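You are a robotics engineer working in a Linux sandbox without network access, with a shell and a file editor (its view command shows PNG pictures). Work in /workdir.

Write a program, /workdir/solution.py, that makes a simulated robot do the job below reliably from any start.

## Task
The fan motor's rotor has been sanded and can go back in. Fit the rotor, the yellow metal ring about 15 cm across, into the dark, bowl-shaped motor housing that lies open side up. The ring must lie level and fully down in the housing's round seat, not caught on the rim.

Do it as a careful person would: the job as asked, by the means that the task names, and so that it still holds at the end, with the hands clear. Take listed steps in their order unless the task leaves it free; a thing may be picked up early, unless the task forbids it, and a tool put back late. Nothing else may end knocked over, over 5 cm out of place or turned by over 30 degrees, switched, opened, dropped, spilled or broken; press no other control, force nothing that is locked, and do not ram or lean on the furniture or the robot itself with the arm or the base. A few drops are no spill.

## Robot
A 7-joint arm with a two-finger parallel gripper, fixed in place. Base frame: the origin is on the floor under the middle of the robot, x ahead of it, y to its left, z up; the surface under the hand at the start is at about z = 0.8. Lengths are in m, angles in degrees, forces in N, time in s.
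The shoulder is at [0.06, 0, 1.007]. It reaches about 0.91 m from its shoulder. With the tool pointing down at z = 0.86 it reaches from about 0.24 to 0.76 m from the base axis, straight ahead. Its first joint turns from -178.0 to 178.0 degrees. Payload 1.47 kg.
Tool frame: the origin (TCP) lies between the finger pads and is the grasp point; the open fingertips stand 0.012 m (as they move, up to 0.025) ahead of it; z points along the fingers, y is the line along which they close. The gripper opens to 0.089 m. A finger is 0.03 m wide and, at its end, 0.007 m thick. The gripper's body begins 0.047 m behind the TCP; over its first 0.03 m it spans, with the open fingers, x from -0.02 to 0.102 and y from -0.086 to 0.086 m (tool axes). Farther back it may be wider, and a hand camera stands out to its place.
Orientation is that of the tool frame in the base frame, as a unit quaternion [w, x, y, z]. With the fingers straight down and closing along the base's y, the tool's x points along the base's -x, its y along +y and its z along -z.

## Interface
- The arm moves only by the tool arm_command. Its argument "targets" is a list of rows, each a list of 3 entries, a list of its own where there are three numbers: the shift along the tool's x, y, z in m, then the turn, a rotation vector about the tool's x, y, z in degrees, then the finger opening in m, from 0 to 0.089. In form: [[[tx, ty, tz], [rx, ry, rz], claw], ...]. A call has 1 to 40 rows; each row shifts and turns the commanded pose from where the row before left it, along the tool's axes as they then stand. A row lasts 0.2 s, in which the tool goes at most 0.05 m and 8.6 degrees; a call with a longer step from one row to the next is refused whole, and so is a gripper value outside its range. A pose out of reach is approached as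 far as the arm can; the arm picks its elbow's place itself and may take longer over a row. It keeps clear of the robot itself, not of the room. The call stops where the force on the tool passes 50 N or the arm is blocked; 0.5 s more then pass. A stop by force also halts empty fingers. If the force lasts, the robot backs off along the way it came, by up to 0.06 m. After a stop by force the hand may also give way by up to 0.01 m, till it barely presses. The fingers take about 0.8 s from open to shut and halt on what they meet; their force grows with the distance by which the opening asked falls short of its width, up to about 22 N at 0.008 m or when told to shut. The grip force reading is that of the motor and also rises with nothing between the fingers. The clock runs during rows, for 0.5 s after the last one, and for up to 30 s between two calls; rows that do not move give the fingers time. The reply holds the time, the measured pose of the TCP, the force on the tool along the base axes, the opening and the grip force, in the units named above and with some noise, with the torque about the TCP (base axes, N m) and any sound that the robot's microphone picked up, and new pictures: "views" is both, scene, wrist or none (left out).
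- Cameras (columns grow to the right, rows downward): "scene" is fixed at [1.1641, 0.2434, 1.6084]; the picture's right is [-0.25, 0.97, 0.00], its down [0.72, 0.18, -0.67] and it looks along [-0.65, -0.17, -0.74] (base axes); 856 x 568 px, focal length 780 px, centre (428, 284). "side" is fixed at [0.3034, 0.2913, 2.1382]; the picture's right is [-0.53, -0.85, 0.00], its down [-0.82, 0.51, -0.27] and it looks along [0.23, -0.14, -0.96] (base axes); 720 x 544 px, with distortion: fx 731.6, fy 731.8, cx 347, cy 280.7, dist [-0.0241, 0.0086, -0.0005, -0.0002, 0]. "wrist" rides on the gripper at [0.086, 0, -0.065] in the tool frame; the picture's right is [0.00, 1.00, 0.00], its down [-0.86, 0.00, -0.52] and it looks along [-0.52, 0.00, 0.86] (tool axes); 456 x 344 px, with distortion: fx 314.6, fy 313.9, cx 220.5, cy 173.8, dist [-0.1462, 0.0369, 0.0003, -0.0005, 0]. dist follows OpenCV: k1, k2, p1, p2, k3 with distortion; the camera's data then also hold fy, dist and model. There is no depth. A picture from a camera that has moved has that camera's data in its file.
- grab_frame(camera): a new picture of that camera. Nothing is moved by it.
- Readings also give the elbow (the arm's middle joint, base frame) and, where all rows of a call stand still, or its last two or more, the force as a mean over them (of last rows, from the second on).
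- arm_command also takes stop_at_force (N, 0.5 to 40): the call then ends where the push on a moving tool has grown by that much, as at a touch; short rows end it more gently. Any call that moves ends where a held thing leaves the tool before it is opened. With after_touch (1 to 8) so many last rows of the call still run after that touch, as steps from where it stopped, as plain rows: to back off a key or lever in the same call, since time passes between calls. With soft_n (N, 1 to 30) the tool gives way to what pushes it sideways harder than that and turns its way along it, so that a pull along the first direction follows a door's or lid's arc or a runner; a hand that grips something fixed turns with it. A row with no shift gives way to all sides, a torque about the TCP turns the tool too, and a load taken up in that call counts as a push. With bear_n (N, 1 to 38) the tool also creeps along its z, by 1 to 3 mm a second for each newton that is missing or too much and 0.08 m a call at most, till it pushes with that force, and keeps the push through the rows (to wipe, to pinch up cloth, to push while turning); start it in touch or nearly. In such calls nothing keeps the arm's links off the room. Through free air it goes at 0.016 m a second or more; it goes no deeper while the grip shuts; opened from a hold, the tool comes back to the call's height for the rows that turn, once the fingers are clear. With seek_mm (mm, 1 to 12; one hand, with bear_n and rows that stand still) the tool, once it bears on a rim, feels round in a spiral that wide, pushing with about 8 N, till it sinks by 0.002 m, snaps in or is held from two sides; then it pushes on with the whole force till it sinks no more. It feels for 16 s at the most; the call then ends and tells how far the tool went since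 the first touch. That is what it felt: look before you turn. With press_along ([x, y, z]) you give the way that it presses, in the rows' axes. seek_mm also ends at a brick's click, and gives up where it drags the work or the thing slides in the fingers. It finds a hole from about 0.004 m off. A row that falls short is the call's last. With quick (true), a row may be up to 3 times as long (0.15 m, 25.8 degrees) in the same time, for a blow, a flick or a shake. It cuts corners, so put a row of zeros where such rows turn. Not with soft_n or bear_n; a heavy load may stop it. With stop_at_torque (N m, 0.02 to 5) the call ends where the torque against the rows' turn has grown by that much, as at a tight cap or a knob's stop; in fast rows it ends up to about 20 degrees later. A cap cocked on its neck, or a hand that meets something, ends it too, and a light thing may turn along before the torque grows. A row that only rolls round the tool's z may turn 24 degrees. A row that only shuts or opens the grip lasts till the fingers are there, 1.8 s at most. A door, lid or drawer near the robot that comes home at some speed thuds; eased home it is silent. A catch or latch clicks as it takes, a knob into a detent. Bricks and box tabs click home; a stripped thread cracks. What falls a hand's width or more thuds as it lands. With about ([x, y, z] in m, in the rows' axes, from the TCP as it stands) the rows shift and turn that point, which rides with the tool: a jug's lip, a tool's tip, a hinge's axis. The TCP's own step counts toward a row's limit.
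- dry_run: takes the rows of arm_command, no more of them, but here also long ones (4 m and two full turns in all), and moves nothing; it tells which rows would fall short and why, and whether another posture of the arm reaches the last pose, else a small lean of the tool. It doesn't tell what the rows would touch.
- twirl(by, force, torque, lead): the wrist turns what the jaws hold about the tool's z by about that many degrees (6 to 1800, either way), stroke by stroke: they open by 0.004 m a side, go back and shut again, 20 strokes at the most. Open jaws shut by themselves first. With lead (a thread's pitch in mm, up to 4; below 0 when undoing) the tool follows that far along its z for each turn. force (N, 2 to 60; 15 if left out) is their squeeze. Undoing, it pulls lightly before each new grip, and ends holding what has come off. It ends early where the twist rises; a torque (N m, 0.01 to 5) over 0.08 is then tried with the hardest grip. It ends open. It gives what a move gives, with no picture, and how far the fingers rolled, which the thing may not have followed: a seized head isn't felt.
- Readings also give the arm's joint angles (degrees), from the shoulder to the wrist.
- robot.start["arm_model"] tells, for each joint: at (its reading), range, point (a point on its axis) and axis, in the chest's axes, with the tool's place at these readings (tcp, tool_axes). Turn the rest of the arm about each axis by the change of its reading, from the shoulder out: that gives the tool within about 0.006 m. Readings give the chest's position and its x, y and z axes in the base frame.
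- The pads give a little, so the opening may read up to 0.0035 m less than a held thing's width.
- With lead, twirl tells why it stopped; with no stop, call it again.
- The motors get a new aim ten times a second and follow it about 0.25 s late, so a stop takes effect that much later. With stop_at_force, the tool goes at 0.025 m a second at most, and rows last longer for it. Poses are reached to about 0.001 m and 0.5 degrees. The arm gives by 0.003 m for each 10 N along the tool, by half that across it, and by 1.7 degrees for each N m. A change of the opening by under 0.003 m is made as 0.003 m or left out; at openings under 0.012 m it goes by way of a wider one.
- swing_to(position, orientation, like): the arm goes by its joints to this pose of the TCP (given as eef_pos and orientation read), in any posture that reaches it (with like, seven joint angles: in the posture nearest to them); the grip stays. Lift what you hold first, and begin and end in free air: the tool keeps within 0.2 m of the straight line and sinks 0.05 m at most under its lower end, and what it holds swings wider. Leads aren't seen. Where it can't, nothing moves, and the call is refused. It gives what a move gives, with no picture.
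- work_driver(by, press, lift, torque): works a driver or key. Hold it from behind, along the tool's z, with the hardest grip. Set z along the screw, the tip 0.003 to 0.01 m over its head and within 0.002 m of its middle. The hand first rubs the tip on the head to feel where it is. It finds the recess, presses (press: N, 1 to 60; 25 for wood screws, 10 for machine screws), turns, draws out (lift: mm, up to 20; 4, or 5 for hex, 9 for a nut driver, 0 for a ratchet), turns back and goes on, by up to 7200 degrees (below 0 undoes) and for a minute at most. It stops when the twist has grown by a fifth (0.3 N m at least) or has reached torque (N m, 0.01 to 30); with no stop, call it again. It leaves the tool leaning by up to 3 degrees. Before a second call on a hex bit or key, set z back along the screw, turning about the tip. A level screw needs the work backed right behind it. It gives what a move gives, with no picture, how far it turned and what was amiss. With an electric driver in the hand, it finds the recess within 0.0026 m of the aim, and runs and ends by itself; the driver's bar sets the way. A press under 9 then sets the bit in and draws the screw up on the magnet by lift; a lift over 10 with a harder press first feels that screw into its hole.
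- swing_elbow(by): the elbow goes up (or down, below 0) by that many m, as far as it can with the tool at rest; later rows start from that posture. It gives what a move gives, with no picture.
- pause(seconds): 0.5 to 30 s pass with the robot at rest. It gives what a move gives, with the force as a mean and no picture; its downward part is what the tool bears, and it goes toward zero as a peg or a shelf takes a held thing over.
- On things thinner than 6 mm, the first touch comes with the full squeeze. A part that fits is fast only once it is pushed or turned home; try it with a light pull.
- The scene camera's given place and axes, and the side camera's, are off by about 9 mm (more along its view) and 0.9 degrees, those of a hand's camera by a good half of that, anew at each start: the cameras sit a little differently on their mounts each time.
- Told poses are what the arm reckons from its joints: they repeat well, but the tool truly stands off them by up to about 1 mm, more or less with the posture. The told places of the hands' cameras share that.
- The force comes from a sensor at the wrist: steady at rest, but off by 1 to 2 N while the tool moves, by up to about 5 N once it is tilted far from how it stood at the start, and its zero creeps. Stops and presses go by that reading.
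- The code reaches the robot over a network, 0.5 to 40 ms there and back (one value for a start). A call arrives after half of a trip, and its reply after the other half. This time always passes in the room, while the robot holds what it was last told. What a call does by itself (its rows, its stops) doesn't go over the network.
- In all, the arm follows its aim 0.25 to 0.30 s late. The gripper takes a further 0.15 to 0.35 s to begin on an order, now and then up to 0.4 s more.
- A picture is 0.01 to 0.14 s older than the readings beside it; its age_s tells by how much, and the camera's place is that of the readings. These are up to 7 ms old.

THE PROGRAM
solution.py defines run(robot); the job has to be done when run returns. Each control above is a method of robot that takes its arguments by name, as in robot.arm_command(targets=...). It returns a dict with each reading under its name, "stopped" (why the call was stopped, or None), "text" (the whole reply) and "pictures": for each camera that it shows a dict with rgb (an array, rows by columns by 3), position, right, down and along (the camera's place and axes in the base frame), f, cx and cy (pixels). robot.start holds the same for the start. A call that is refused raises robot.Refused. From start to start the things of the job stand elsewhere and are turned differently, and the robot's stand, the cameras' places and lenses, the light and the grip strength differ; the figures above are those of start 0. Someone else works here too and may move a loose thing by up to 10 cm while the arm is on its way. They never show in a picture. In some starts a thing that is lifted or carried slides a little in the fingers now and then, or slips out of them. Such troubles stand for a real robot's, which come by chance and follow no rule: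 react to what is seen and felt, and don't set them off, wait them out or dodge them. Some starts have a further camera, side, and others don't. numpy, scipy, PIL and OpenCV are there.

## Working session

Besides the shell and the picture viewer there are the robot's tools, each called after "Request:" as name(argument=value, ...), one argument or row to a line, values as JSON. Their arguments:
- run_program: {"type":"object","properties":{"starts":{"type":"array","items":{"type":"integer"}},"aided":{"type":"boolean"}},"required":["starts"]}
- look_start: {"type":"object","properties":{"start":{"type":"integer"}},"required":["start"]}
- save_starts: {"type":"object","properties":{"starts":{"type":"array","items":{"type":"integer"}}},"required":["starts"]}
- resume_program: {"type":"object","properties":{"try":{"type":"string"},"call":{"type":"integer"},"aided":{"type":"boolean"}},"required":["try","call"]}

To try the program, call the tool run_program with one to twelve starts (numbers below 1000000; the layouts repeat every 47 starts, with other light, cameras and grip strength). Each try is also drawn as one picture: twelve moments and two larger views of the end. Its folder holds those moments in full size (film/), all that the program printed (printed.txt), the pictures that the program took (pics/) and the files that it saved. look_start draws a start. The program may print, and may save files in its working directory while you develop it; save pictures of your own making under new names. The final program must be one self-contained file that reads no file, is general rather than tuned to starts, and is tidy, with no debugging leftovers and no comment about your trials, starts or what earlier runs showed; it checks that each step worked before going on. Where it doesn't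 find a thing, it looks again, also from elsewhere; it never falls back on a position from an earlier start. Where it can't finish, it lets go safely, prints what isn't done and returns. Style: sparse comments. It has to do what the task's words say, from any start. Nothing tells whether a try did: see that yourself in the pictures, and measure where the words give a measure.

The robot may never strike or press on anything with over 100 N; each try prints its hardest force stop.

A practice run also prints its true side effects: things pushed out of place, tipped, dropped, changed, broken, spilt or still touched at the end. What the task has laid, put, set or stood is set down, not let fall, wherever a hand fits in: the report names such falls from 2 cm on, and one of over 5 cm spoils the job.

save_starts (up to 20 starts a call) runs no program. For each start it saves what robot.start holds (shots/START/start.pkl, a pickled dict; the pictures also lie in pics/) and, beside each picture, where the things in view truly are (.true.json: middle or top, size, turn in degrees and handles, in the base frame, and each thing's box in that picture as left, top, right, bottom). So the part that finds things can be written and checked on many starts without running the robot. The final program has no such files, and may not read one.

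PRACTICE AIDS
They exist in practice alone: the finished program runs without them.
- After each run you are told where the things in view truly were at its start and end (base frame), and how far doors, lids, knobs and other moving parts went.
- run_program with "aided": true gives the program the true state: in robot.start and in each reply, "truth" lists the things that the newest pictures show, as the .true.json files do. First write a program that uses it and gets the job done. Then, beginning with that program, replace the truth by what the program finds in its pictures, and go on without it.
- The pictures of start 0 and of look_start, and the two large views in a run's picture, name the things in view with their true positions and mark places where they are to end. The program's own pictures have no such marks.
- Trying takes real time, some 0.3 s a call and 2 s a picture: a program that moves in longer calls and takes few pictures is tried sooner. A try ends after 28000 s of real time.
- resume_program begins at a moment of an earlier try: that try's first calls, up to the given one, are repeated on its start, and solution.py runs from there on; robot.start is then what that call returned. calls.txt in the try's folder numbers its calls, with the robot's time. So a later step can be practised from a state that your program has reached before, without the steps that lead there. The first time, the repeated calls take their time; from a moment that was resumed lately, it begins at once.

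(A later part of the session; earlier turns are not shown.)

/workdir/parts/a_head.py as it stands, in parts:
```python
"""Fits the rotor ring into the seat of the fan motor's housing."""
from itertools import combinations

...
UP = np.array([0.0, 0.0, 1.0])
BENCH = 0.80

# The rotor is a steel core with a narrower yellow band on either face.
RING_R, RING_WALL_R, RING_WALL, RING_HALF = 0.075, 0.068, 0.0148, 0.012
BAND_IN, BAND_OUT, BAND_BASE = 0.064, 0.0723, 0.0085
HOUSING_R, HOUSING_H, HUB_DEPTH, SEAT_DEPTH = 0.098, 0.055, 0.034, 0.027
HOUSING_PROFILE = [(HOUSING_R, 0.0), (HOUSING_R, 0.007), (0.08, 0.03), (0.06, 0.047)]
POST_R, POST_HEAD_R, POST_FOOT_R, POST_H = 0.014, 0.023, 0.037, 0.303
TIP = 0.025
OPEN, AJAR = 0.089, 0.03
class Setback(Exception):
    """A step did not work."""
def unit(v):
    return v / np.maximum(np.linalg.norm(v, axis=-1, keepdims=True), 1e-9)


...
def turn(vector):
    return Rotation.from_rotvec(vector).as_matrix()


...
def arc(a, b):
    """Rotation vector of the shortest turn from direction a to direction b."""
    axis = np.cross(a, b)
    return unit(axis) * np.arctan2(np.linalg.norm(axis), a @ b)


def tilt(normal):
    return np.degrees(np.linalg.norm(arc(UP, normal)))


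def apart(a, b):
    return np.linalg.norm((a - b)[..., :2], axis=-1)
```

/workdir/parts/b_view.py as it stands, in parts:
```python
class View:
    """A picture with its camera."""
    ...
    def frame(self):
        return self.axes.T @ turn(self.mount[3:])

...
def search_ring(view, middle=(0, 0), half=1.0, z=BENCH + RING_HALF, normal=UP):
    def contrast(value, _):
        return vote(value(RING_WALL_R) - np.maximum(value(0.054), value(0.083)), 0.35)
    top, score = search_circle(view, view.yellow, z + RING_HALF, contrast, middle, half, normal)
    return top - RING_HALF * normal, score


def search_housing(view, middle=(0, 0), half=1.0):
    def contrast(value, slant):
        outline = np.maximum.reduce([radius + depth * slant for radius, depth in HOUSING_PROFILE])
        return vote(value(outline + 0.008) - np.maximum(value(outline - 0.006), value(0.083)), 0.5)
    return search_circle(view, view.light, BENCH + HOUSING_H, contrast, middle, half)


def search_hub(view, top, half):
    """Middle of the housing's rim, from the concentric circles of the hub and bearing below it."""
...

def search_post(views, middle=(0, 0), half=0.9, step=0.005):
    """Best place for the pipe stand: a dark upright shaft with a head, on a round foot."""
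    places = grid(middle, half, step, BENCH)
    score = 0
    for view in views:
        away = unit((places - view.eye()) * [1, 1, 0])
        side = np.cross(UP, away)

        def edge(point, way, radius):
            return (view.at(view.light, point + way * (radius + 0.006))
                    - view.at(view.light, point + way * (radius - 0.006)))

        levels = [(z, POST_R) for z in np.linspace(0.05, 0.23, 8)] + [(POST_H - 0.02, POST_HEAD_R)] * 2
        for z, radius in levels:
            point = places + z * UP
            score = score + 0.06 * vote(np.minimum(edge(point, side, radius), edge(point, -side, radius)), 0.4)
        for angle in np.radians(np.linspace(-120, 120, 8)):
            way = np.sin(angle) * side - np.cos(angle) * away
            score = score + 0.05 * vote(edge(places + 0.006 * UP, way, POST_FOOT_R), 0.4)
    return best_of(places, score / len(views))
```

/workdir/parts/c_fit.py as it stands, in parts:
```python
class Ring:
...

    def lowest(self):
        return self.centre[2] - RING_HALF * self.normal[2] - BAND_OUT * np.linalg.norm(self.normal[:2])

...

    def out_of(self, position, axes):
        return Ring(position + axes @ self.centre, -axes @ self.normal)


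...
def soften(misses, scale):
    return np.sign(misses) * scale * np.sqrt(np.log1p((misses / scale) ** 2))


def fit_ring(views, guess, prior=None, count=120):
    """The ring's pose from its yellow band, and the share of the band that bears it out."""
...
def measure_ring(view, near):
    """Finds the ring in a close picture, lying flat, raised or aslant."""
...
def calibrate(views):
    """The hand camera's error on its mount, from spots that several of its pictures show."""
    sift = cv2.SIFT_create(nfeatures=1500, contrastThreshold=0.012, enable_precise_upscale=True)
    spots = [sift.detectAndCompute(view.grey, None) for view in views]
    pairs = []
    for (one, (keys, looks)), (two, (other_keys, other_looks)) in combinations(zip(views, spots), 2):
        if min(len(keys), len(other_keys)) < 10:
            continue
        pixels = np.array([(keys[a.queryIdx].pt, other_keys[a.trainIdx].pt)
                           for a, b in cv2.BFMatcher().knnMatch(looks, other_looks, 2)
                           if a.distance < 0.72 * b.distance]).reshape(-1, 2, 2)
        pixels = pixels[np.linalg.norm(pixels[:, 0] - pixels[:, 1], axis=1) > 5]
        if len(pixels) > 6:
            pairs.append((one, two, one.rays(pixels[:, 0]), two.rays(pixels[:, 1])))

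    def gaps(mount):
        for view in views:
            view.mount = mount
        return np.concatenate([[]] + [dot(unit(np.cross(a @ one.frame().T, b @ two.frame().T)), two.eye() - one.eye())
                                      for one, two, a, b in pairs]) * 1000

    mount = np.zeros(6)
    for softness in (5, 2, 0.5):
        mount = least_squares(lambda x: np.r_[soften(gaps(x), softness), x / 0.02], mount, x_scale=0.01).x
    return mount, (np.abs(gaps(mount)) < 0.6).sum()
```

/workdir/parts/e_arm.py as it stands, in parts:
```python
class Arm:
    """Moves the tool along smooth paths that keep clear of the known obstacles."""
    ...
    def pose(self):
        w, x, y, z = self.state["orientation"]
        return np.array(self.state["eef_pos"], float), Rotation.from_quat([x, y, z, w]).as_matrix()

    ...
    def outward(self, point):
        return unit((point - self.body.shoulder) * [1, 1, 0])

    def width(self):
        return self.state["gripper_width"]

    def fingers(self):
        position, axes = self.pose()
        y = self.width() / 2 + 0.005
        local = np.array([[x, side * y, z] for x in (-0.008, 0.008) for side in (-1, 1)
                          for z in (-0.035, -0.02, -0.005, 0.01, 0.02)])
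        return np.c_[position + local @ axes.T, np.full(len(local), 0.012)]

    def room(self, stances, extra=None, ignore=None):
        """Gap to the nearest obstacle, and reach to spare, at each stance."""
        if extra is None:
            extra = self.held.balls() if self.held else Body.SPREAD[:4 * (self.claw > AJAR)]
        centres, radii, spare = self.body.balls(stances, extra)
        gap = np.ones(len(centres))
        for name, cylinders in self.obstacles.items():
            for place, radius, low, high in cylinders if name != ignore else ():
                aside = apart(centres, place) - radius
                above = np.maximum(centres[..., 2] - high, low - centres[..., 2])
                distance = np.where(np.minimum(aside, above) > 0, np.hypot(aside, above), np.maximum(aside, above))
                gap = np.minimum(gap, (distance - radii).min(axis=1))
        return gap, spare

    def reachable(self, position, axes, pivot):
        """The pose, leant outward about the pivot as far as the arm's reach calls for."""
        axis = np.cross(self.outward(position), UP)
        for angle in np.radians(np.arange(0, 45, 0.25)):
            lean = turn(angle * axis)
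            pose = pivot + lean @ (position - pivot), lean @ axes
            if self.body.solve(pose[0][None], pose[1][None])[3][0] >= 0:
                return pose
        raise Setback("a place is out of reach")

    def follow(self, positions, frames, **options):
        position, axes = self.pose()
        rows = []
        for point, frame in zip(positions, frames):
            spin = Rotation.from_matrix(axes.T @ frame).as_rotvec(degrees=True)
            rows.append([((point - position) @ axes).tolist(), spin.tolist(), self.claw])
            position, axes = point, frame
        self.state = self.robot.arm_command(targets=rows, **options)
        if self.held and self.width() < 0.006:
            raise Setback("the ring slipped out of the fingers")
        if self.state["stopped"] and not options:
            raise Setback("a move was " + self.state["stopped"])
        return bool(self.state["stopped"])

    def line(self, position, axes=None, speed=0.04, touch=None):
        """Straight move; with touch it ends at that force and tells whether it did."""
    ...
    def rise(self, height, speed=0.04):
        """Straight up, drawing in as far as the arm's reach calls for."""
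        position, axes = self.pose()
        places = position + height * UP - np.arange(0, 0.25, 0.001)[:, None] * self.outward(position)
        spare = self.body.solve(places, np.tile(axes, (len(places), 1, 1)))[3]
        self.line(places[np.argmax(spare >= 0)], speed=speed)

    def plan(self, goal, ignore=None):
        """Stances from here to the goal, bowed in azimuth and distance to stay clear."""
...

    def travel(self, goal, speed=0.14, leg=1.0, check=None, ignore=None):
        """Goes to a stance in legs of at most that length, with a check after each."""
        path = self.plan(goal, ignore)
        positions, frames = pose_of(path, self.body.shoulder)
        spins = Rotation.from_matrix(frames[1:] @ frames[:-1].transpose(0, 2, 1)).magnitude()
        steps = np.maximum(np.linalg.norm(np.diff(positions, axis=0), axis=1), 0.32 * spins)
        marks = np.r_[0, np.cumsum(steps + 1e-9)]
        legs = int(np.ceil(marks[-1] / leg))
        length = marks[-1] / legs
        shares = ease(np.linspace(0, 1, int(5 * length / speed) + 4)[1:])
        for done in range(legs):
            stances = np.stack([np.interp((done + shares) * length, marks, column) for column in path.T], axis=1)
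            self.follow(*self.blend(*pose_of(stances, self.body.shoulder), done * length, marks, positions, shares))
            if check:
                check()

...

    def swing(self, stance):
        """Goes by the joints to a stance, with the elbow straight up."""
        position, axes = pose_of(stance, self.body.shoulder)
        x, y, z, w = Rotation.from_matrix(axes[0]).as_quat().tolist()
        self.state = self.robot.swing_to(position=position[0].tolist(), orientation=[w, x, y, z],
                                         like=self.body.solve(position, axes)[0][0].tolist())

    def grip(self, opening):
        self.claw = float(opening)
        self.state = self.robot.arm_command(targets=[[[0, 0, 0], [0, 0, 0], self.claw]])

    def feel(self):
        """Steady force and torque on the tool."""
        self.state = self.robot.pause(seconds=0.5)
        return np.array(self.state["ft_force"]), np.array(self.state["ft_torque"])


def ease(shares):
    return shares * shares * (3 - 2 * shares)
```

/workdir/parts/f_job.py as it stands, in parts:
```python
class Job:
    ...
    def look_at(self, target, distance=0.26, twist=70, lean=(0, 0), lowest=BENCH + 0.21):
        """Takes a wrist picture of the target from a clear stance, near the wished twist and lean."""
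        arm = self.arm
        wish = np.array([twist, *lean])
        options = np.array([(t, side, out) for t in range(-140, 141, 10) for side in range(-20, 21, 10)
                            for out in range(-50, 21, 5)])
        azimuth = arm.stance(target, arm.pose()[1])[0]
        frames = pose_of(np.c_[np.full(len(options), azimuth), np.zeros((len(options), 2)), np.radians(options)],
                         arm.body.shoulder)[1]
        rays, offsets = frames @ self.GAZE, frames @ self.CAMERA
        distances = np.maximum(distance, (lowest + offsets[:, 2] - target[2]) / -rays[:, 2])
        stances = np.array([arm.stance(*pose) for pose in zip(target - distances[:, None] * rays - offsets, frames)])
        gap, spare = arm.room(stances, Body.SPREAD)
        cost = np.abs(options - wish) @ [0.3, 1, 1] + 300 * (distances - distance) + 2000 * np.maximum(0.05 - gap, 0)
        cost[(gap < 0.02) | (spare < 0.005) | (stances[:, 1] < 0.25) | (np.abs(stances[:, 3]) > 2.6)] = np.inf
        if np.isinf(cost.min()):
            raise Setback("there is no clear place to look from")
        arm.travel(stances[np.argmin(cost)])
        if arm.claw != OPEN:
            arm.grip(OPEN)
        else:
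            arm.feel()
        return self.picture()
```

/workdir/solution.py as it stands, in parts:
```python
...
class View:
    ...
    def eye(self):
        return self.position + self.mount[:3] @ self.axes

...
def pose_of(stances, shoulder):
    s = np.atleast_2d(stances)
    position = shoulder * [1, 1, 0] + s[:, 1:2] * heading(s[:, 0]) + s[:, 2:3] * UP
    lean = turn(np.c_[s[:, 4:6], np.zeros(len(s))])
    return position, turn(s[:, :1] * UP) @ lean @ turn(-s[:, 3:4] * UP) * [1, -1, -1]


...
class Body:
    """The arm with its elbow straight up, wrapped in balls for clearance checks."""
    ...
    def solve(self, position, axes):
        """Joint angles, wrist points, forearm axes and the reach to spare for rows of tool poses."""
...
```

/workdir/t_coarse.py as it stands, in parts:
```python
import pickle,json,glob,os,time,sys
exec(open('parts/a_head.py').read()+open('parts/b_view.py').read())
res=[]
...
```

View /workdir/runs/007_start2/film.png

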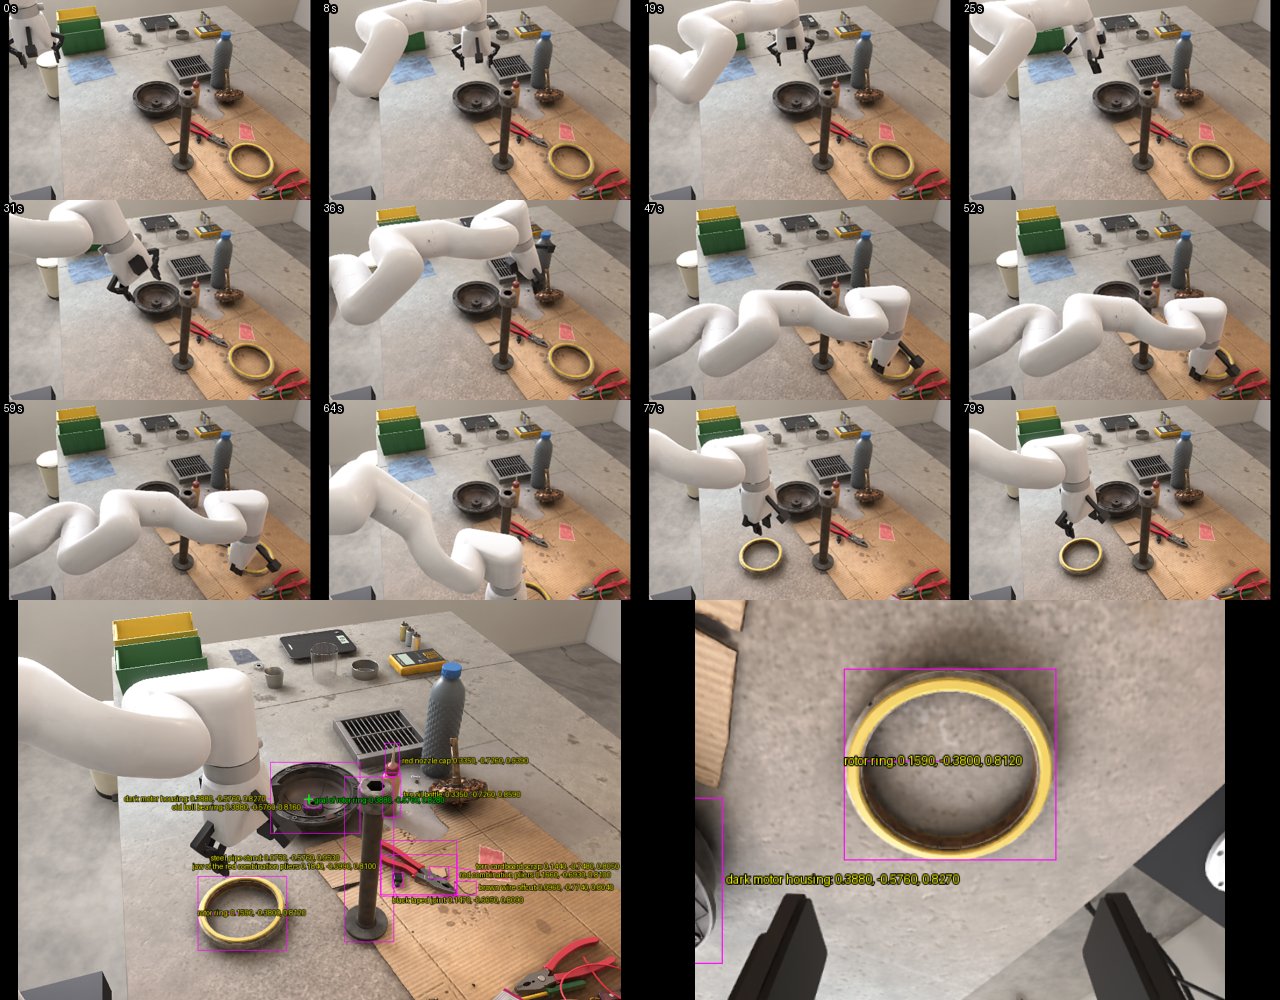

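```bash
cd /workdir && ls runs; d=$(ls -d runs/006* | head -1); sed -n '/^def run/,$p' $d/solution.py | cut -c1-220; for f in runs/006*/out.txt; do echo $f; grep -c . $f; done 2>/dev/null | head
```

```text
003_start0
004_start0
005_start0
005_start9
006_start12
006_start15
006_start18
006_start21
006_start24
006_start27
006_start3
006_start30
006_start6
006_start9
007_start0
007_start1
007_start2
def run(robot):
    import sys
    sys.stdout=open('out.txt','w',buffering=1)
    a=Arm(robot); K=Kin(robot.start)
    def sh(t):
        if t and t not in('swing','grip','pause'):
            x=tr(a.r) or {}; print('%s w%.1f f%.1f t%s%s |'%(t,a.r['gripper_width']*1e3,a.r['finger_force'],x.get('tilt'),' STOP' if a.r['stopped'] else ''),end=' ',flush=True)
    a.show=sh
    def sw(p,R):
        q=K.ik(np.array(p),R); a.swing(p,R,q)
    p,R=pose(a.r); a.go([p[0]*0.9,p[1]*0.9,1.2])
    sw([0.38,-0.15,1.2],down(-45))
    a.go([0.5,-0.15,0.96],down(-45))
    a.go([0.70,-0.11,0.96],down(-45))
    C=np.array(tr(a.snap())['centre'])*[1,1,0]; print(C); e=np.array([-.7071,-.7071,0])
    a.grip(0.03)
    g=C+0.068*e; R=down(-45)
    a.go(g+[0,0,0.875],R); a.go(g+[0,0,0.84],R,step=0.01)
    a.go(g+[0,0,0.82],R,step=0.001,stop_at_force=3)
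    a.grip(0,tag='shut'); p0,_=pose(a.r)
    smooth(a,p0+[0,0,0.03],R,v=0.02,tag='lift'); a.snap()
    smooth(a,[0.45,-0.15,0.86],R,tag='carry')
    smooth(a,[0.38,0.0,0.86],down(0),tag='carry')
    a.pause(10,tag='wait')
    smooth(a,[0.35,0.15,0.86],down(30),tag='carry')
    smooth(a,[0.38,0.0,0.86],down(0),tag='carry'); a.snap()
    smooth(a,[0.38,0.0,0.90],down(0,0,-12),tag='-12')
    smooth(a,[0.38,0.0,0.96],down(0,0,-40),tag='-40')
    smooth(a,[0.35,0.15,0.96],down(0,0,-40),tag='carry',v=0.2)
    smooth(a,[0.38,0.0,0.96],down(0,0,-40),tag='carry',v=0.2)
    smooth(a,[0.38,0.0,0.87],down(0),tag='0'); a.snap()
    for st in (0.005,0.01,0.02,0.03):
        a.go([0.38,0,0.90],down(0),step=st+0.0015); a.go([0.38,0,0.87],down(0),step=st+0.0015,tag='jolt%g'%st)
    print()
runs/006_start12/out.txt
2
runs/006_start15/out.txt
2
runs/006_start18/out.txt
2
runs/006_start21/out.txt
2
runs/006_start24/out.txt
2
```

```bash
cd /workdir && python3 - <<'E'
s=open('parts/c_fit.py').read()
a=s.index("    def gaps(mount):")
s=s[:a]+'''    def gaps(mount):
        for view in views:
            view.mount = mount
        misses = [[]]
        for one, two, a, b in pairs:
            a, b, base = a @ one.frame().T, b @ two.frame().T, unit(two.eye() - one.eye())
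            spread = np.linalg.norm(np.c_[np.cross(a, base), np.cross(b, base)], axis=1)
            misses.append(one.focal[0] * (np.cross(a, b) @ base) / (spread + 1e-9))
        return np.concatenate(misses)

    mount, play = np.zeros(6), np.repeat([0.008, 0.015], 3)
    for softness in (5, 2, 0.6):
        mount = least_squares(lambda x: np.r_[soften(gaps(x), softness), x / play], mount, x_scale=0.01).x
    return mount, (np.abs(gaps(mount)) < 0.6).sum()


'''
open('parts/c_fit.py','w').write(s)
E
cat > t_b4.py <<'E'
exec(open('t_fit.py').read().split("if __name__")[0])
for L in Ls:
    H=np.array(L[0]['seat']['top'])+0.027*UP; V=[View(l['pic']) for l in L]; C=np.array(L[5]['ring']['centre'])
    for sel in ([0,1,2,3],[0,1,2,3,4],[0,1,2,4],[0,1,2,3,4,5],list(range(7))):
        t=time.time(); m,n=calibrate([V[i] for i in sel])
        for v in V: v.mount=m
        r,sup=measure_ring(V[5],C)
        hub=[np.round((search_hub(V[k],H+[0.004,0.003,0],0.012)[0]-H)[:2]*1e3,1) for k in (0,2,11)]
        print(sel,np.round(m*1e3,1),n,'ring',np.round((r.centre-C)*1e3,1),'hub',*hub)
E
python3 t_b4.py
```

```text
[0, 1, 2, 3] [-0.1 -0.2  0.  -1.2  6.5 -3.8] 132 ring [ 0.  -3.9  7.3] hub [ 0.5 -1.6] [ 0.2 -0.1] [4.  4.4]
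[0, 1, 2, 3, 4] [-0.  -0.9 10.4 -0.3  5.5 -0.6] 146 ring [ 0.4  0.5 -2.1] hub [ 0.5 -0.9] [ 0.2 -0.9] [0.7 0.2]
[0, 1, 2, 4] [ 0.2 -1.   9.6 -1.2  4.8  0.8] 114 ring [ 0.3  0.2 -1.3] hub [ 0.5 -0.8] [ 0.2 -1. ] [1.  0.3]
[0, 1, 2, 3, 4, 5] [ 0.1 -0.9 10.7  0.   5.4 -0.4] 184 ring [ 0.4  0.5 -2.4] hub [ 0.5 -1. ] [ 0.2 -0.8] [ 0.6 -0.1]
[0, 1, 2, 3, 4, 5, 6] [ 0.1 -1.1 10.6 -0.7  5.1 -0.4] 303 ring [ 0.4  0.4 -2.4] hub [ 0.5 -1. ] [ 0.3 -0.8] [ 0.6 -0.2]
[0, 1, 2, 3] [ 2.   5.2 -0.8 -4.3 -4.2 -3. ] 206 ring [-4.9  2.9  8.9] hub [-1.1  0.6] [0.9 0.6] [-9.2  2.1]
[0, 1, 2, 3, 4] [ 1.8  3.8 10.8 -4.7 -4.1 -2.7] 222 ring [ 0.  -0.  -1.4] hub [-0.4  0.5] [0.4 0.6] [-9.   3.5]
[0, 1, 2, 4] [ 2.   5.   6.9 -2.9 -5.9  2.7] 167 ring [-1.3  0.8  2.3] hub [-0.3  0.3] [0.2 0.7] [-7.4  2.3]
[0, 1, 2, 3, 4, 5] [ 1.8  3.6 11.6 -5.1 -3.7 -3.4] 233 ring [ 0.4 -0.2 -2.1] hub [-0.3  0.5] [0.3 0.6] [-9.   4.2]
[0, 1, 2, 3, 4, 5, 6] [ 1.6  3.6 12.2 -5.  -3.2 -4. ] 391 ring [ 0.7 -0.4 -2.6] hub [-0.2  0.4] [0.2 0.6] [-9.   4.4]
[0, 1, 2, 3] [-3.5 -6.  -2.7 -6.1 13.8 -5.1] 343 ring [ 0.9 -2.  -6.2] hub [-1.9 -1.2] [-2.2 -0.8] [ -9.2 -10.2]
[0, 1, 2, 3, 4] [-3.3 -5.5 -5.5 -5.4 12.3 -1.4] 404 ring [-0.3 -1.3 -3.7] hub [-2.  -1.3] [-2.2 -0.8] [ -9.2 -10.2]
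[0, 1, 2, 4] [-3.2 -5.4 -5.6 -5.3 12.3 -1.4] 311 ring [-0.2 -1.3 -3.5] hub [-1.8 -1.3] [-2.3 -0.8] [ -9.2 -10.2]
[0, 1, 2, 3, 4, 5] [-3.2 -5.5 -5.5 -5.4 12.2 -1.2] 414 ring [-0.3 -1.3 -3.7] hub [-2.  -1.3] [-2.1 -0.8] [ -9.2 -10.2]
[0, 1, 2, 3, 4, 5, 6] [-2.8 -5.9 -5.9 -6.7 10.8 -0.6] 598 ring [-0.5 -1.1 -3.4] hub [-2.  -1.2] [-2.1 -0.9] [ -9.2 -10.2]
```

```bash
cd /workdir && for f in runs/006*/out.txt; do echo $f; tail -1 $f | sed -e 's/ f[0-9.]*//g' -e 's/carry/c/g' -e 's/jolt[0-9.]*/j/g' | cut -c1-260; done
```

```text
runs/006_start12/out.txt
shut w14.7 t0 | lift w0.0 t0 STOP | c w0.0 t0 | c w0.0 t0 | wait w0.0 t0 | c w0.0 t0 | c w0.0 t0 | -12 w0.0 t0 | -40 w0.0 t0 | c w0.0 t0 | c w0.0 t0 | 0 w0.0 t0 | j w0.0 t0 | j w0.0 t0 | j w0.0 t0 | j w0.0 t0 | 
runs/006_start15/out.txt
shut w14.7 t0 | lift w14.7 t1 | c w14.7 t1 | c w14.7 t1 | wait w14.7 t1 | c w14.7 t1 | c w14.7 t1 | -12 w14.7 t14 | -40 w14.7 t41 | c w14.7 t41 | c w14.7 t41 | 0 w14.7 t2 | j w14.7 t1 | j w14.7 t1 | j w14.7 t1 | j w14.7 t1 | 
runs/006_start18/out.txt
shut w14.7 t0 | lift w14.7 t1 | c w0.0 t0 STOP | c w0.0 t0 | wait w0.0 t0 | c w0.0 t0 | c w0.0 t0 | -12 w0.0 t0 | -40 w0.0 t0 | c w0.0 t0 | c w0.0 t0 | 0 w0.0 t0 | j w0.0 t0 | j w0.0 t0 | j w0.0 t0 | j w0.0 t0 | 
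runs/006_start21/out.txt
shut w14.8 t0 | lift w14.8 t1 | c w14.8 t1 | c w0.0 t0 STOP | wait w0.0 t0 | c w0.0 t0 | c w0.0 t0 | -12 w0.0 t0 | -40 w0.0 t0 | c w0.0 t0 | c w0.0 t0 | 0 w0.0 t0 | j w0.0 t0 | j w0.0 t0 | j w0.0 t0 | j w0.0 t0 | 
runs/006_start24/out.txt
shut w14.8 t0 | lift w0.0 t0 STOP | c w0.0 t0 | c w0.0 t0 | wait w0.0 t0 | c w0.0 t0 | c w0.0 t0 | -12 w0.0 t0 | -40 w0.0 t0 | c w0.0 t0 | c w0.0 t0 | 0 w0.0 t0 | j w0.0 t0 | j w0.0 t0 | j w0.0 t0 | j w0.0 t0 | 
runs/006_start27/out.txt
shut w14.8 t0 | lift w14.8 t2 | c w14.8 t1 | c w14.8 t1 | wait w14.8 t1 | c w14.8 t1 | c w14.8 t2 | -12 w14.8 t13 | -40 w14.8 t41 | c w14.8 t41 | c w14.8 t41 | 0 w14.8 t2 | j w14.8 t1 | j w14.8 t1 | j w14.8 t1 | j w14.8 t2 | 
runs/006_start3/out.txt
shut w14.9 t0 | lift w14.9 t1 | c w14.9 t2 | c w14.9 t1 | wait w14.9 t1 | c w14.9 t2 | c w14.9 t1 | -12 w14.9 t14 | -40 w14.9 t41 | c w14.9 t42 | c w14.9 t42 | 0 w14.9 t2 | j w14.9 t1 | j w14.9 t2 | j w14.9 t2 | j w15.1 t2 | 
runs/006_start30/out.txt
shut w14.8 t0 | lift w14.8 t1 | c w14.8 t1 | c w14.8 t1 | wait w14.8 t2 | c w14.8 t1 | c w14.8 t2 | -12 w14.8 t13 | -40 w14.8 t41 | c w14.8 t42 | c w14.8 t41 | 0 w14.8 t1 | j w14.8 t2 | j w14.8 t1 | j w14.8 t2 | j w14.8 t1 | 
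runs/006_start6/out.txt
shut w14.8 t0 | lift w14.8 t1 | c w14.8 t1 | c w14.8 t1 | wait w14.8 t2 | c w14.8 t2 | c w14.8 t1 | -12 w14.8 t13 | -40 w14.8 t42 | c w14.8 t42 | c w14.8 t42 | 0 w14.8 t2 | j w14.8 t2 | j w14.8 t2 | j w14.8 t2 | j w14.8 t1 | 
runs/006_start9/out.txt
shut w14.8 t0 | lift w14.8 t2 | c w14.8 t2 | c w17.6 t14 | wait w17.6 t14 | c w17.6 t14 | c w17.2 t14 | -12 w18.4 t32 | -40 w18.4 t60 | c w0.0 t0 STOP | c w0.0 t0 | 0 w0.0 t0 | j w0.0 t0 | j w0.0 t0 | j w0.0 t0 | j w0.0 t0 | 
```

```bash
cd /workdir && python3 - <<'E'
s=open('parts/a_head.py').read()
s=s.replace("BAND_IN, BAND_OUT, BAND_BASE = 0.064, 0.0723, 0.0085","BAND_IN, BAND_OUT, BAND_BASE = 0.0633, 0.0716, 0.0085")
open('parts/a_head.py','w').write(s)

s=open('parts/e_arm.py').read()
a=s.index("    def fingers(self):"); b=s.index("    def room(self")
s=s[:a]+s[b:]
a=s.index("    def travel(self"); b=s.index("    def swing(self")
s=s[:a]+'''    def legs(self, goal, speed, longest, ignore=None):
        """Goes to a stance, handing back control after each leg."""
        path = self.plan(goal, ignore)
        positions, frames = pose_of(path, self.body.shoulder)
        spins = Rotation.from_matrix(frames[1:] @ frames[:-1].transpose(0, 2, 1)).magnitude()
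        steps = np.maximum(np.linalg.norm(np.diff(positions, axis=0), axis=1), 0.32 * spins)
        marks = np.r_[0, np.cumsum(steps + 1e-9)]
        count = int(np.ceil(marks[-1] / longest))
        length = marks[-1] / count
        shares = ease(np.linspace(0, 1, int(5 * length / speed) + 4))
        for done in range(count):
            stances = np.stack([np.interp((done + shares) * length, marks, column) for column in path.T], axis=1)
            positions, frames = pose_of(stances, self.body.shoulder)
            positions += (1 - shares[:, None]) * (self.pose()[0] - positions[0])
            self.follow(positions[1:], frames[1:])
            yield

    def travel(self, goal, ignore=None):
        list(self.legs(goal, 0.14, 1.0, ignore))

'''+s[b:]
open('parts/e_arm.py','w').write(s)
E
cat > parts/f_look.py <<'E'
class Scout:
    """Finds the ring, the housing and the pipe stand that is in the way between them."""

    CAMERA = np.array([0.086, 0.0, -0.065])
    GAZE = unit(np.array([-0.43, 0.0, 0.9]))

    def __init__(self, robot, arm):
        self.robot, self.arm = robot, arm
        self.cameras = [name for name in ("scene", "side") if name in robot.start["pictures"]]
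        self.mount, self.views = np.zeros(6), []
        self.housing = self.ring_hint = None

    def picture(self, camera="wrist"):
        if camera != "wrist":
            return View(self.robot.grab_frame(camera=camera)["pictures"][camera])
        self.arm.feel()
        view = View(self.robot.grab_frame(camera=camera)["pictures"][camera])
        view.mount = self.mount
        return view

    def learn_mount(self, *views):
        if len(self.views) < 8:
            self.views += views
            self.mount = calibrate(self.views)

    def set_post(self, place, doubt):
        top = BENCH + POST_H
        self.arm.obstacles["post"] = [(place, POST_R + doubt, 0, top), (place, POST_HEAD_R + doubt, top - 0.05, top),
                                      (place, POST_FOOT_R + doubt, 0, BENCH + 0.012)]

    def set_housing(self, top):
        self.housing = top
        self.arm.obstacles["housing"] = [(top, HOUSING_R + 0.002, 0, top[2])]

    def look_at(self, target, distance=0.26, twist=70, lean=(0, 0)):
        """Takes a wrist picture of the target from a clear stance, near the wished twist and lean."""
        arm = self.arm
        wish = np.array([twist, *lean])
        options = np.array([(t, side, out) for t in range(-140, 141, 10) for side in range(-20, 21, 10)
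                            for out in range(-50, 21, 5)])
        frames = pose_of(np.c_[np.tile([arm.azimuth(target), 0, 0], (len(options), 1)), np.radians(options)],
                         arm.body.shoulder)[1]
        rays, offsets = frames @ self.GAZE, frames @ self.CAMERA
        distances = np.maximum(distance, (LOOK_Z + offsets[:, 2] - target[2]) / -rays[:, 2])
        stances = np.array([arm.stance(*pose) for pose in zip(target - distances[:, None] * rays - offsets, frames)])
        gap, spare = arm.room(stances, Body.SPREAD)
        cost = np.abs(options - wish) @ [0.3, 1, 1] + 300 * (distances - distance) + 2000 * np.maximum(0.05 - gap, 0)
        cost[(gap < 0.02) | (spare < 0.005) | (stances[:, 1] < 0.25) | (np.abs(stances[:, 3]) > 2.6)] = np.inf
        if np.isinf(cost.min()):
            raise Setback("there is no clear place to look from")
        arm.travel(stances[np.argmin(cost)])
        arm.grip(OPEN)
        return self.picture()

    def sightings(self, search, hint):
        """Rough places of a thing: where it last was, then what any camera shows as the arm sweeps round."""
        tried = []
        if hint is not None:
            tried.append(hint)
            yield hint
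        azimuth = self.arm.azimuth(self.arm.pose()[0])
        for sweep in (None, 0, 0.8, 1.6, -0.8, -1.6):
            if sweep is not None:
                self.arm.travel(np.array([np.clip(azimuth + sweep, -2.9, 2.9), 0.4, PARK_Z, 1.9, -0.3, -0.2]))
            finds = [search(self.picture(camera)) for camera in self.cameras + ["wrist"]]
            for place, score in sorted(finds, key=lambda find: -find[1]):
                if score > 0.3 and all(apart(place, other) > 0.05 for other in tried):
                    tried.append(place)
                    yield place

    def find(self, name, search, measure, hint):
        """Checks each sighting from close by, and looks once more if the thing is off to one side."""
        for place in self.sightings(search, hint):
            if apart(place, self.arm.body.shoulder) > 1.0:
                continue
            for last in (False, True):
                view = self.look_at(place)
                centre, thing = measure(view, place)
                if thing is None:
                    break
                if last or apart(centre, place) < 0.035:
                    return thing, view
                place = centre
        raise Setback(f"the {name} was not found")

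    def find_housing(self):
        def measure(view, near):
            top = measure_housing(view, near)
            return top, top
        top, view = self.find("housing", search_housing, measure, self.housing)
        self.set_housing(top)
        return view

    def find_ring(self):
        def measure(view, near):
            ring, support = measure_ring(view, near)
            return (ring.centre, ring) if support > 0.45 else (None, None)
        ring, view = self.find("ring", search_ring, measure, self.ring_hint)
        self.ring_hint = ring.centre
        return ring, view

    def survey(self):
        arm = self.arm
        fixed = [self.picture(camera) for camera in self.cameras]
        self.housing = max((search_housing(view) for view in fixed), key=lambda find: find[1])[0]
        self.ring_hint = max((search_ring(view) for view in fixed), key=lambda find: find[1])[0]
        arm.park(arm.azimuth(self.housing))
        post, score = max((search_post([view]) for view in (fixed[0], self.picture("scene"))),
                          key=lambda find: find[1])
        if score > 0.35:
            self.set_post(post, 0.05)
        views = [self.find_housing()]
        for distance, twist, lean in ((0.25, 130, (0, 0)), (0.33, 40, (10, -20)), (0.25, -70, (0, 0))):
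            views.append(self.look_at(self.housing, distance, twist, lean))
        aside = post if score > 0.35 else self.housing - 0.15 * arm.outward(self.housing)
        for twist, lean in ((-70, (0, -20)), (-130, (0, -15))):
            views.append(self.look_at(aside + 0.08 * UP, 0.35, twist, lean))
        self.learn_mount(*views)
        post, score = search_post(views[-2:], aside, 0.15, 0.002)
        if score > 0.35:
            self.set_post(post, 0.004)


E
cat > parts/g_job.py <<'E'
class Job:
    CARRY_Z = BENCH + 0.035
    CROSS_Z = BENCH + HOUSING_H + 0.015

    def __init__(self, robot):
        self.arm = Arm(robot)
        self.scout = Scout(robot, self.arm)
        self.surveyed = False
        self.bad_grips = []
        self.picks = 0
        self.wall_depth = self.pitch = self.droop = 0.0

    def at_housing(self, ring, margin=0.015):
        return apart(ring.centre, self.scout.housing) < HOUSING_R + RING_R + margin

    def is_seated(self, ring):
        seat = self.scout.housing - (SEAT_DEPTH - RING_HALF) * UP
        return tilt(ring.normal) < 3 and apart(ring.centre, seat) < 0.006 and abs(ring.centre[2] - seat[2]) < 0.008

    def choose_grasp(self, ring):
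        """Tool pose with the fingers astride the ring's wall and their tips level with its underside."""
        arm, best = self.arm, (np.inf, None, None)
        for angle, pitch in product(range(-50, 101, 5), (0, -8, 8, -16, 16)):
            spoke = turn(arc(UP, ring.normal)) @ turn(np.radians(angle) * UP) @ -arm.outward(ring.centre)
            tip = ring.centre + RING_WALL_R * spoke - RING_HALF * ring.normal
            axes = turn(np.radians(pitch) * spoke) @ np.c_[np.cross(ring.normal, spoke), spoke, -ring.normal]
            position, axes = arm.reachable(tip - TIP * axes[:, 2], axes)
            ignore = "housing" if tip[2] > self.scout.housing[2] - 0.008 else None
            stance = arm.stance(position, axes)
            (gap,), (spare,) = arm.room(stance, Body.SPREAD[:0], ignore)
            skew, roll = np.degrees(np.arcsin(np.abs(ring.normal @ axes[:, :2])))
            cost = 0.03 * abs(angle) + roll + 0.4 * skew + 300 * max(0.035 - gap, 0)
            cost += 6 * sum(apart(tip, other) < 0.03 for other in self.bad_grips)
            if gap > 0.005 and spare >= 0 and stance[1] > 0.22 and abs(stance[3]) < 2.7 and cost < best[0]:
                best = cost, (position, axes), ignore
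        if best[1] is None:
            raise Setback("the fingers have no room at the ring")
        return best[1:]

    def pick(self, ring, view):
        arm, scout, normal = self.arm, self.scout, ring.normal
        arm.straighten()
        (position, axes), ignore = self.choose_grasp(ring)
        arm.grip(AJAR)
        arm.travel(arm.stance(*arm.reachable(position + 0.045 * normal, axes)), ignore)
        close = scout.picture()
        scout.learn_mount(view, close)
        still, support = fit_ring([close], ring)
        if support < 0.15 or apart(still.centre, ring.centre) > 0.012:
            raise Setback("the ring is no longer where it was seen")
        position = position + fit_ring([view, close], ring)[0].centre - ring.centre
        self.bad_grips.append(position + TIP * axes[:, 2])
        arm.line(*arm.reachable(position + 0.034 * normal, axes), speed=0.02)
        if arm.line(*arm.reachable(position + 0.007 * normal, axes), speed=0.012, touch=4):
            raise Setback("the fingers met something beside the ring")
        touched = arm.line(position - 0.005 * normal, axes, speed=0.005, touch=3)
        short = (arm.pose()[0] - position) @ normal
        arm.grip(0)
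        if not RING_WALL - 0.0015 < arm.width() < RING_WALL + 0.004:
            raise Setback("the fingers did not close on the ring's core")
        self.wall_depth = TIP - RING_HALF + (0.0005 if touched else short)
        self.pitch = -np.arcsin(normal @ axes[:, 0])
        self.picks += 1
        self.weigh()
        self.bad_grips.pop()

    def weigh(self):
        """Updates how the ring hangs in the hand; as it droops, it prises the fingers apart."""
        arm, before = self.arm, self.droop
        self.droop = max(1.5, 1 + 5000 * (arm.width() - RING_WALL))
        hang = self.hang()
        arm.held = Ring([0, 0, self.wall_depth] - RING_WALL_R * hang[:, 1], hang[:, 2])
        if arm.width() < RING_WALL - 0.0015:
            raise Setback("the ring slid to the fingertips")
        return abs(self.droop - before) > 3

    def hang(self):
        return turn([0, self.pitch, 0]) @ turn([-np.radians(self.droop), 0, 0])

    def holding(self):
        return self.arm.held.out_of(*self.arm.pose())

    def pose_for(self, height, slope, centre=None):
        """Tool pose with the fingertips at a height and the ring's free side raised by slope degrees."""
        arm = self.arm
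        if centre is None:
            centre, spoke = self.holding().centre, unit(arm.pose()[1] @ self.hang()[:, 1] * [1, 1, 0])
        else:
            spoke = -arm.outward(centre)
        axes = np.c_[np.cross(UP, spoke), spoke, -UP] @ turn([np.radians(slope), 0, 0]) @ self.hang().T
        position = centre - axes @ arm.held.centre
        position[2] = height - TIP * axes[2, 2]
        return arm.reachable(position, axes)

    def bring(self):
        """Carries the ring low over the bench, to just short of the housing."""
        arm, housing = self.arm, self.scout.housing
        stand_off = np.clip(apart(housing, arm.body.shoulder) - 0.36, 0.2, 0.26)
        arm.line(*self.pose_for(self.CARRY_Z, 2), speed=0.018)
        self.weigh()
        goal = arm.stance(*self.pose_for(self.CARRY_Z, 2, housing - stand_off * arm.outward(housing)))
        for _ in chain([None], arm.legs(goal, 0.07, 0.15)):
            self.weigh()
            if self.droop > 9:
                raise Setback("the ring slid in the fingers")
        if self.droop > 4.5 and self.picks < 4:
            raise Setback("the ring hangs askew")

    def cross(self, centre):
        """Carries the ring above the housing's rim, its free side well up."""
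        arm = self.arm
        for _ in range(5):
            arm.line(*self.pose_for(self.CROSS_Z, 10), speed=0.022)
            if self.weigh():
                continue
            goal = arm.stance(*self.pose_for(self.CROSS_Z, 10, centre))
            if not any(self.weigh() for _ in arm.legs(goal, 0.06, 0.09, "housing")):
                return
        raise Setback("the ring keeps sliding in the fingers")

    def insert(self):
        """Dips the ring's free side into the seat, rests the fingers on the rim and lets the ring settle."""
        arm, scout = self.arm, self.scout
        for reach, height, slope in ((0.03, 0.01, 0), (0.008, 0.004, -4)):
            top, score = search_hub(scout.picture(), scout.housing, reach)
            if score < 0.3:
                raise Setback("the housing is no longer where it was seen")
            scout.set_housing(top)
            self.weigh()
            arm.line(*self.pose_for(max(height, 0.008), 0, top), speed=0.02)
            arm.line(*self.pose_for(height, slope, top), speed=0.01)
        if not arm.line(*self.pose_for(0.002, -9.5, scout.housing), speed=0.008, touch=3):
            arm.line(*self.pose_for(-0.008, -9.5, scout.housing), speed=0.004, touch=2)
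        scout.ring_hint, arm.held = self.holding().centre, None
        arm.grip(arm.width() - 0.0025)

    def let_go(self):
        """Sets a held ring down on the bench, opens the fingers and lifts the hand clear."""
        arm, scout = self.arm, self.scout
        try:
            if arm.held and arm.width() > 0.006:
                if self.at_housing(self.holding()):
                    self.cross(scout.housing - 0.22 * arm.outward(scout.housing))
                arm.line(*self.pose_for(BENCH - 0.004, 0), speed=0.012, touch=4)
        except Setback as setback:
            print(f"While setting the ring down, {setback}.")
        if arm.held:
            scout.ring_hint, arm.held = self.holding().centre, None
        arm.grip(max(arm.claw, AJAR))
        height = arm.pose()[0][2]
        if height < LOOK_Z - 0.02:
            arm.rise(0.04)
            arm.rise(max(0.0, LOOK_Z - 0.1 - height), 0.08)

    def attempt(self):
        """One round of looking and, unless the ring is seen in its seat, of fitting it."""
        scout = self.scout
        if not self.surveyed:
            scout.survey()
            self.surveyed = True
        else:
            scout.find_housing()
        ring, view = scout.find_ring()
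        if self.is_seated(ring):
            return True
        self.pick(ring, view)
        if not self.at_housing(ring):
            self.bring()
        self.cross(scout.housing)
        self.insert()
        return False


def run(robot):
    job = Job(robot)
    for _ in range(10):
        try:
            if job.attempt():
                print("The rotor lies level and fully down in the housing's seat.")
                return
        except (Setback, robot.Refused) as setback:
            print(f"Trying again: {setback}.")
        job.let_go()
    print("Not done: the rotor was not seen lying in the housing's seat.")
E
rm parts/f_job.py
python3 - <<'E'
s=open('/workdir/parts/g_job.py').read()
s=s.replace("arm.line(*self.pose_for(max(height, 0.008), 0, top), speed=0.02)","arm.line(*self.pose_for(RIM_Z + max(height, 0.008), 0, top), speed=0.02)")
s=s.replace("self.pose_for(height, slope, top)","self.pose_for(RIM_Z + height, slope, top)")
s=s.replace("self.pose_for(0.002,","self.pose_for(RIM_Z + 0.002,").replace("self.pose_for(-0.008,","self.pose_for(RIM_Z - 0.008,")
s=s.replace("CROSS_Z = BENCH + HOUSING_H + 0.015","CROSS_Z = RIM_Z + 0.015")
open('/workdir/parts/g_job.py','w').write(s)
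s=open('/workdir/parts/a_head.py').read()
s=s.replace("BENCH = 0.80\n","BENCH = 0.80\nRIM_Z, LOOK_Z, PARK_Z = BENCH + 0.055, BENCH + 0.21, BENCH + 0.41\n")
s=s.replace("HOUSING_R, HOUSING_H, HUB_DEPTH, SEAT_DEPTH = 0.098, 0.055, 0.034, 0.027","HOUSING_R, HUB_DEPTH, SEAT_DEPTH = 0.098, 0.034, 0.027")
s=s.replace("import combinations","import chain, combinations, product")
open('/workdir/parts/a_head.py','w').write(s)
s=open('/workdir/parts/b_view.py').read()
s=s.replace("BENCH + HOUSING_H","RIM_Z")
s=s.replace('''def search_post(''','''def measure_housing(view, near):
    top, outline = search_housing(view, near, 0.15)
    exact, hub = search_hub(view, top, 0.014)
    return exact if outline > 0.3 and hub > 0.3 else top if outline > 0.6 else None


def search_post(''')
open('/workdir/parts/b_view.py','w').write(s)
s=open('/workdir/parts/c_fit.py').read()
s=s.replace("    return mount, (np.abs(gaps(mount)) < 0.6).sum()\n","    gaps(mount)\n    return mount\n")
a=s.index("    def lowest(self)"); b=s.index("    def out_of(")
s=s[:a]+s[b:]
open('/workdir/parts/c_fit.py','w').write(s)
s=open('/workdir/parts/e_arm.py').read()
a=s.index("    def reachable("); b=s.index("    def follow(")
s=s[:a]+'''    def reachable(self, position, axes):
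        """The pose, leant outward about the fingertips as far as the arm's reach calls for."""
        tip = position + TIP * axes[:, 2]
        frames = turn(np.radians(np.arange(0, 40, 0.25))[:, None] * np.cross(self.outward(tip), UP)) @ axes
        positions = tip - TIP * frames[..., 2]
        index = np.argmax(np.minimum(self.body.solve(positions, frames)[3], 0))
        return positions[index], frames[index]

'''+s[b:]
s=s.replace('''    def width(self):''','''    def azimuth(self, point):
        x, y, _ = self.outward(point)
        return np.arctan2(y, x)

    def width(self):''')
s=s.replace('''    def grip(self, opening):
        self.claw = float(opening)
        self.state = self.robot.arm_command(targets=[[[0, 0, 0], [0, 0, 0], self.claw]])
''','''    def park(self, azimuth):
        """Draws the hand up and in, above all that stands on the bench, and faces it that way."""
        stance = self.stance(*self.pose())
        stance[1:3] = min(stance[1], 0.4), PARK_Z
        self.line(pose_of(stance, self.body.shoulder)[0][0], speed=0.1)
        self.swing(np.array([azimuth, 0.38, PARK_Z, 1.2, 0, 0]))

    def straighten(self):
        if abs(self.state["joint angles"][2]) > 8:
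            self.swing(self.stance(*self.pose()))

    def grip(self, opening):
        if opening != self.claw:
            self.claw = float(opening)
            self.state = self.robot.arm_command(targets=[[[0, 0, 0], [0, 0, 0], self.claw]])
''')
open('/workdir/parts/e_arm.py','w').write(s)
E
cat > parts/x_trace.py <<'E'


_run = run
def run(robot):
    import sys, time, functools, pickle
    out = open('out.txt', 'w', buffering=1)
    np.set_printoptions(suppress=True, precision=4, linewidth=200)
    def fmt(x):
        if isinstance(x, Ring): return f'Ring({x.centre} t{tilt(x.normal):.1f})'
        if isinstance(x, (tuple, list)): return '(' + ' '.join(fmt(y) for y in x) + ')'
        if isinstance(x, np.ndarray): return str(x) if x.ndim == 1 else f'lean{tilt(-x[:, 2]):.1f}'
        if isinstance(x, (float, np.floating)): return f'{x:.3f}'
        if isinstance(x, (View, Job, Scout, Arm)): return '.'
        return str(x)
    S = {}
    def wrapf(f, args=False):
        def g(*a, **k):
            t = time.process_time()
            if args: print('>', f.__name__, fmt(a[1:]), file=out)
            try: r = f(*a, **k)
            except Setback as e:
                print('!', f.__name__, e, file=out); raise
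            if not args: print('  ', f.__name__, fmt(r), f'{time.process_time() - t:.1f}s', file=out)
            return r
        return g
    G = globals()
    for n in ('search_housing', 'search_hub', 'search_post', 'measure_ring', 'fit_ring', 'calibrate'): G[n] = wrapf(G[n])
    Job.choose_grasp = wrapf(Job.choose_grasp)
    for n in ('pick', 'bring', 'cross', 'insert', 'let_go'): setattr(Job, n, wrapf(getattr(Job, n), True))
    Scout.look_at = wrapf(Scout.look_at, True)
    class P:
        n = 0
        def __getattr__(s, name):
            f = getattr(robot, name)
            if name not in ('arm_command', 'pause', 'swing_to', 'grab_frame'): return f
            def g(**k):
                r = f(**k); P.n += 1
                if name == 'grab_frame':
                    T = {t['name']: t for t in r.get('truth') or []}
                    print(P.n, 'pic', k['camera'], *[(T[n]['centre'], T[n].get('tilt')) for n in ('rotor ring', 'dark motor housing') if n in T], file=out)
                else: print(P.n, name[:3], r['time'], r['eef_pos'], 'F', r['ft_force'], 'T', r['ft_torque'], 'w', r['gripper_width'], 'J3', round(r['joint angles'][2]), r['stopped'] or '', file=out)
                return r
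            return g
    _run(P())
E
cat > build.sh <<'E'
#!/bin/sh
cd /workdir; cat parts/[a-g]_*.py $@ > solution.py; python3 -m pyflakes solution.py 2>/dev/null; python3 -c "import solution"
E
chmod +x build.sh; ./build.sh parts/x_trace.py; wc -l solution.py
```

```text
923 solution.py
```

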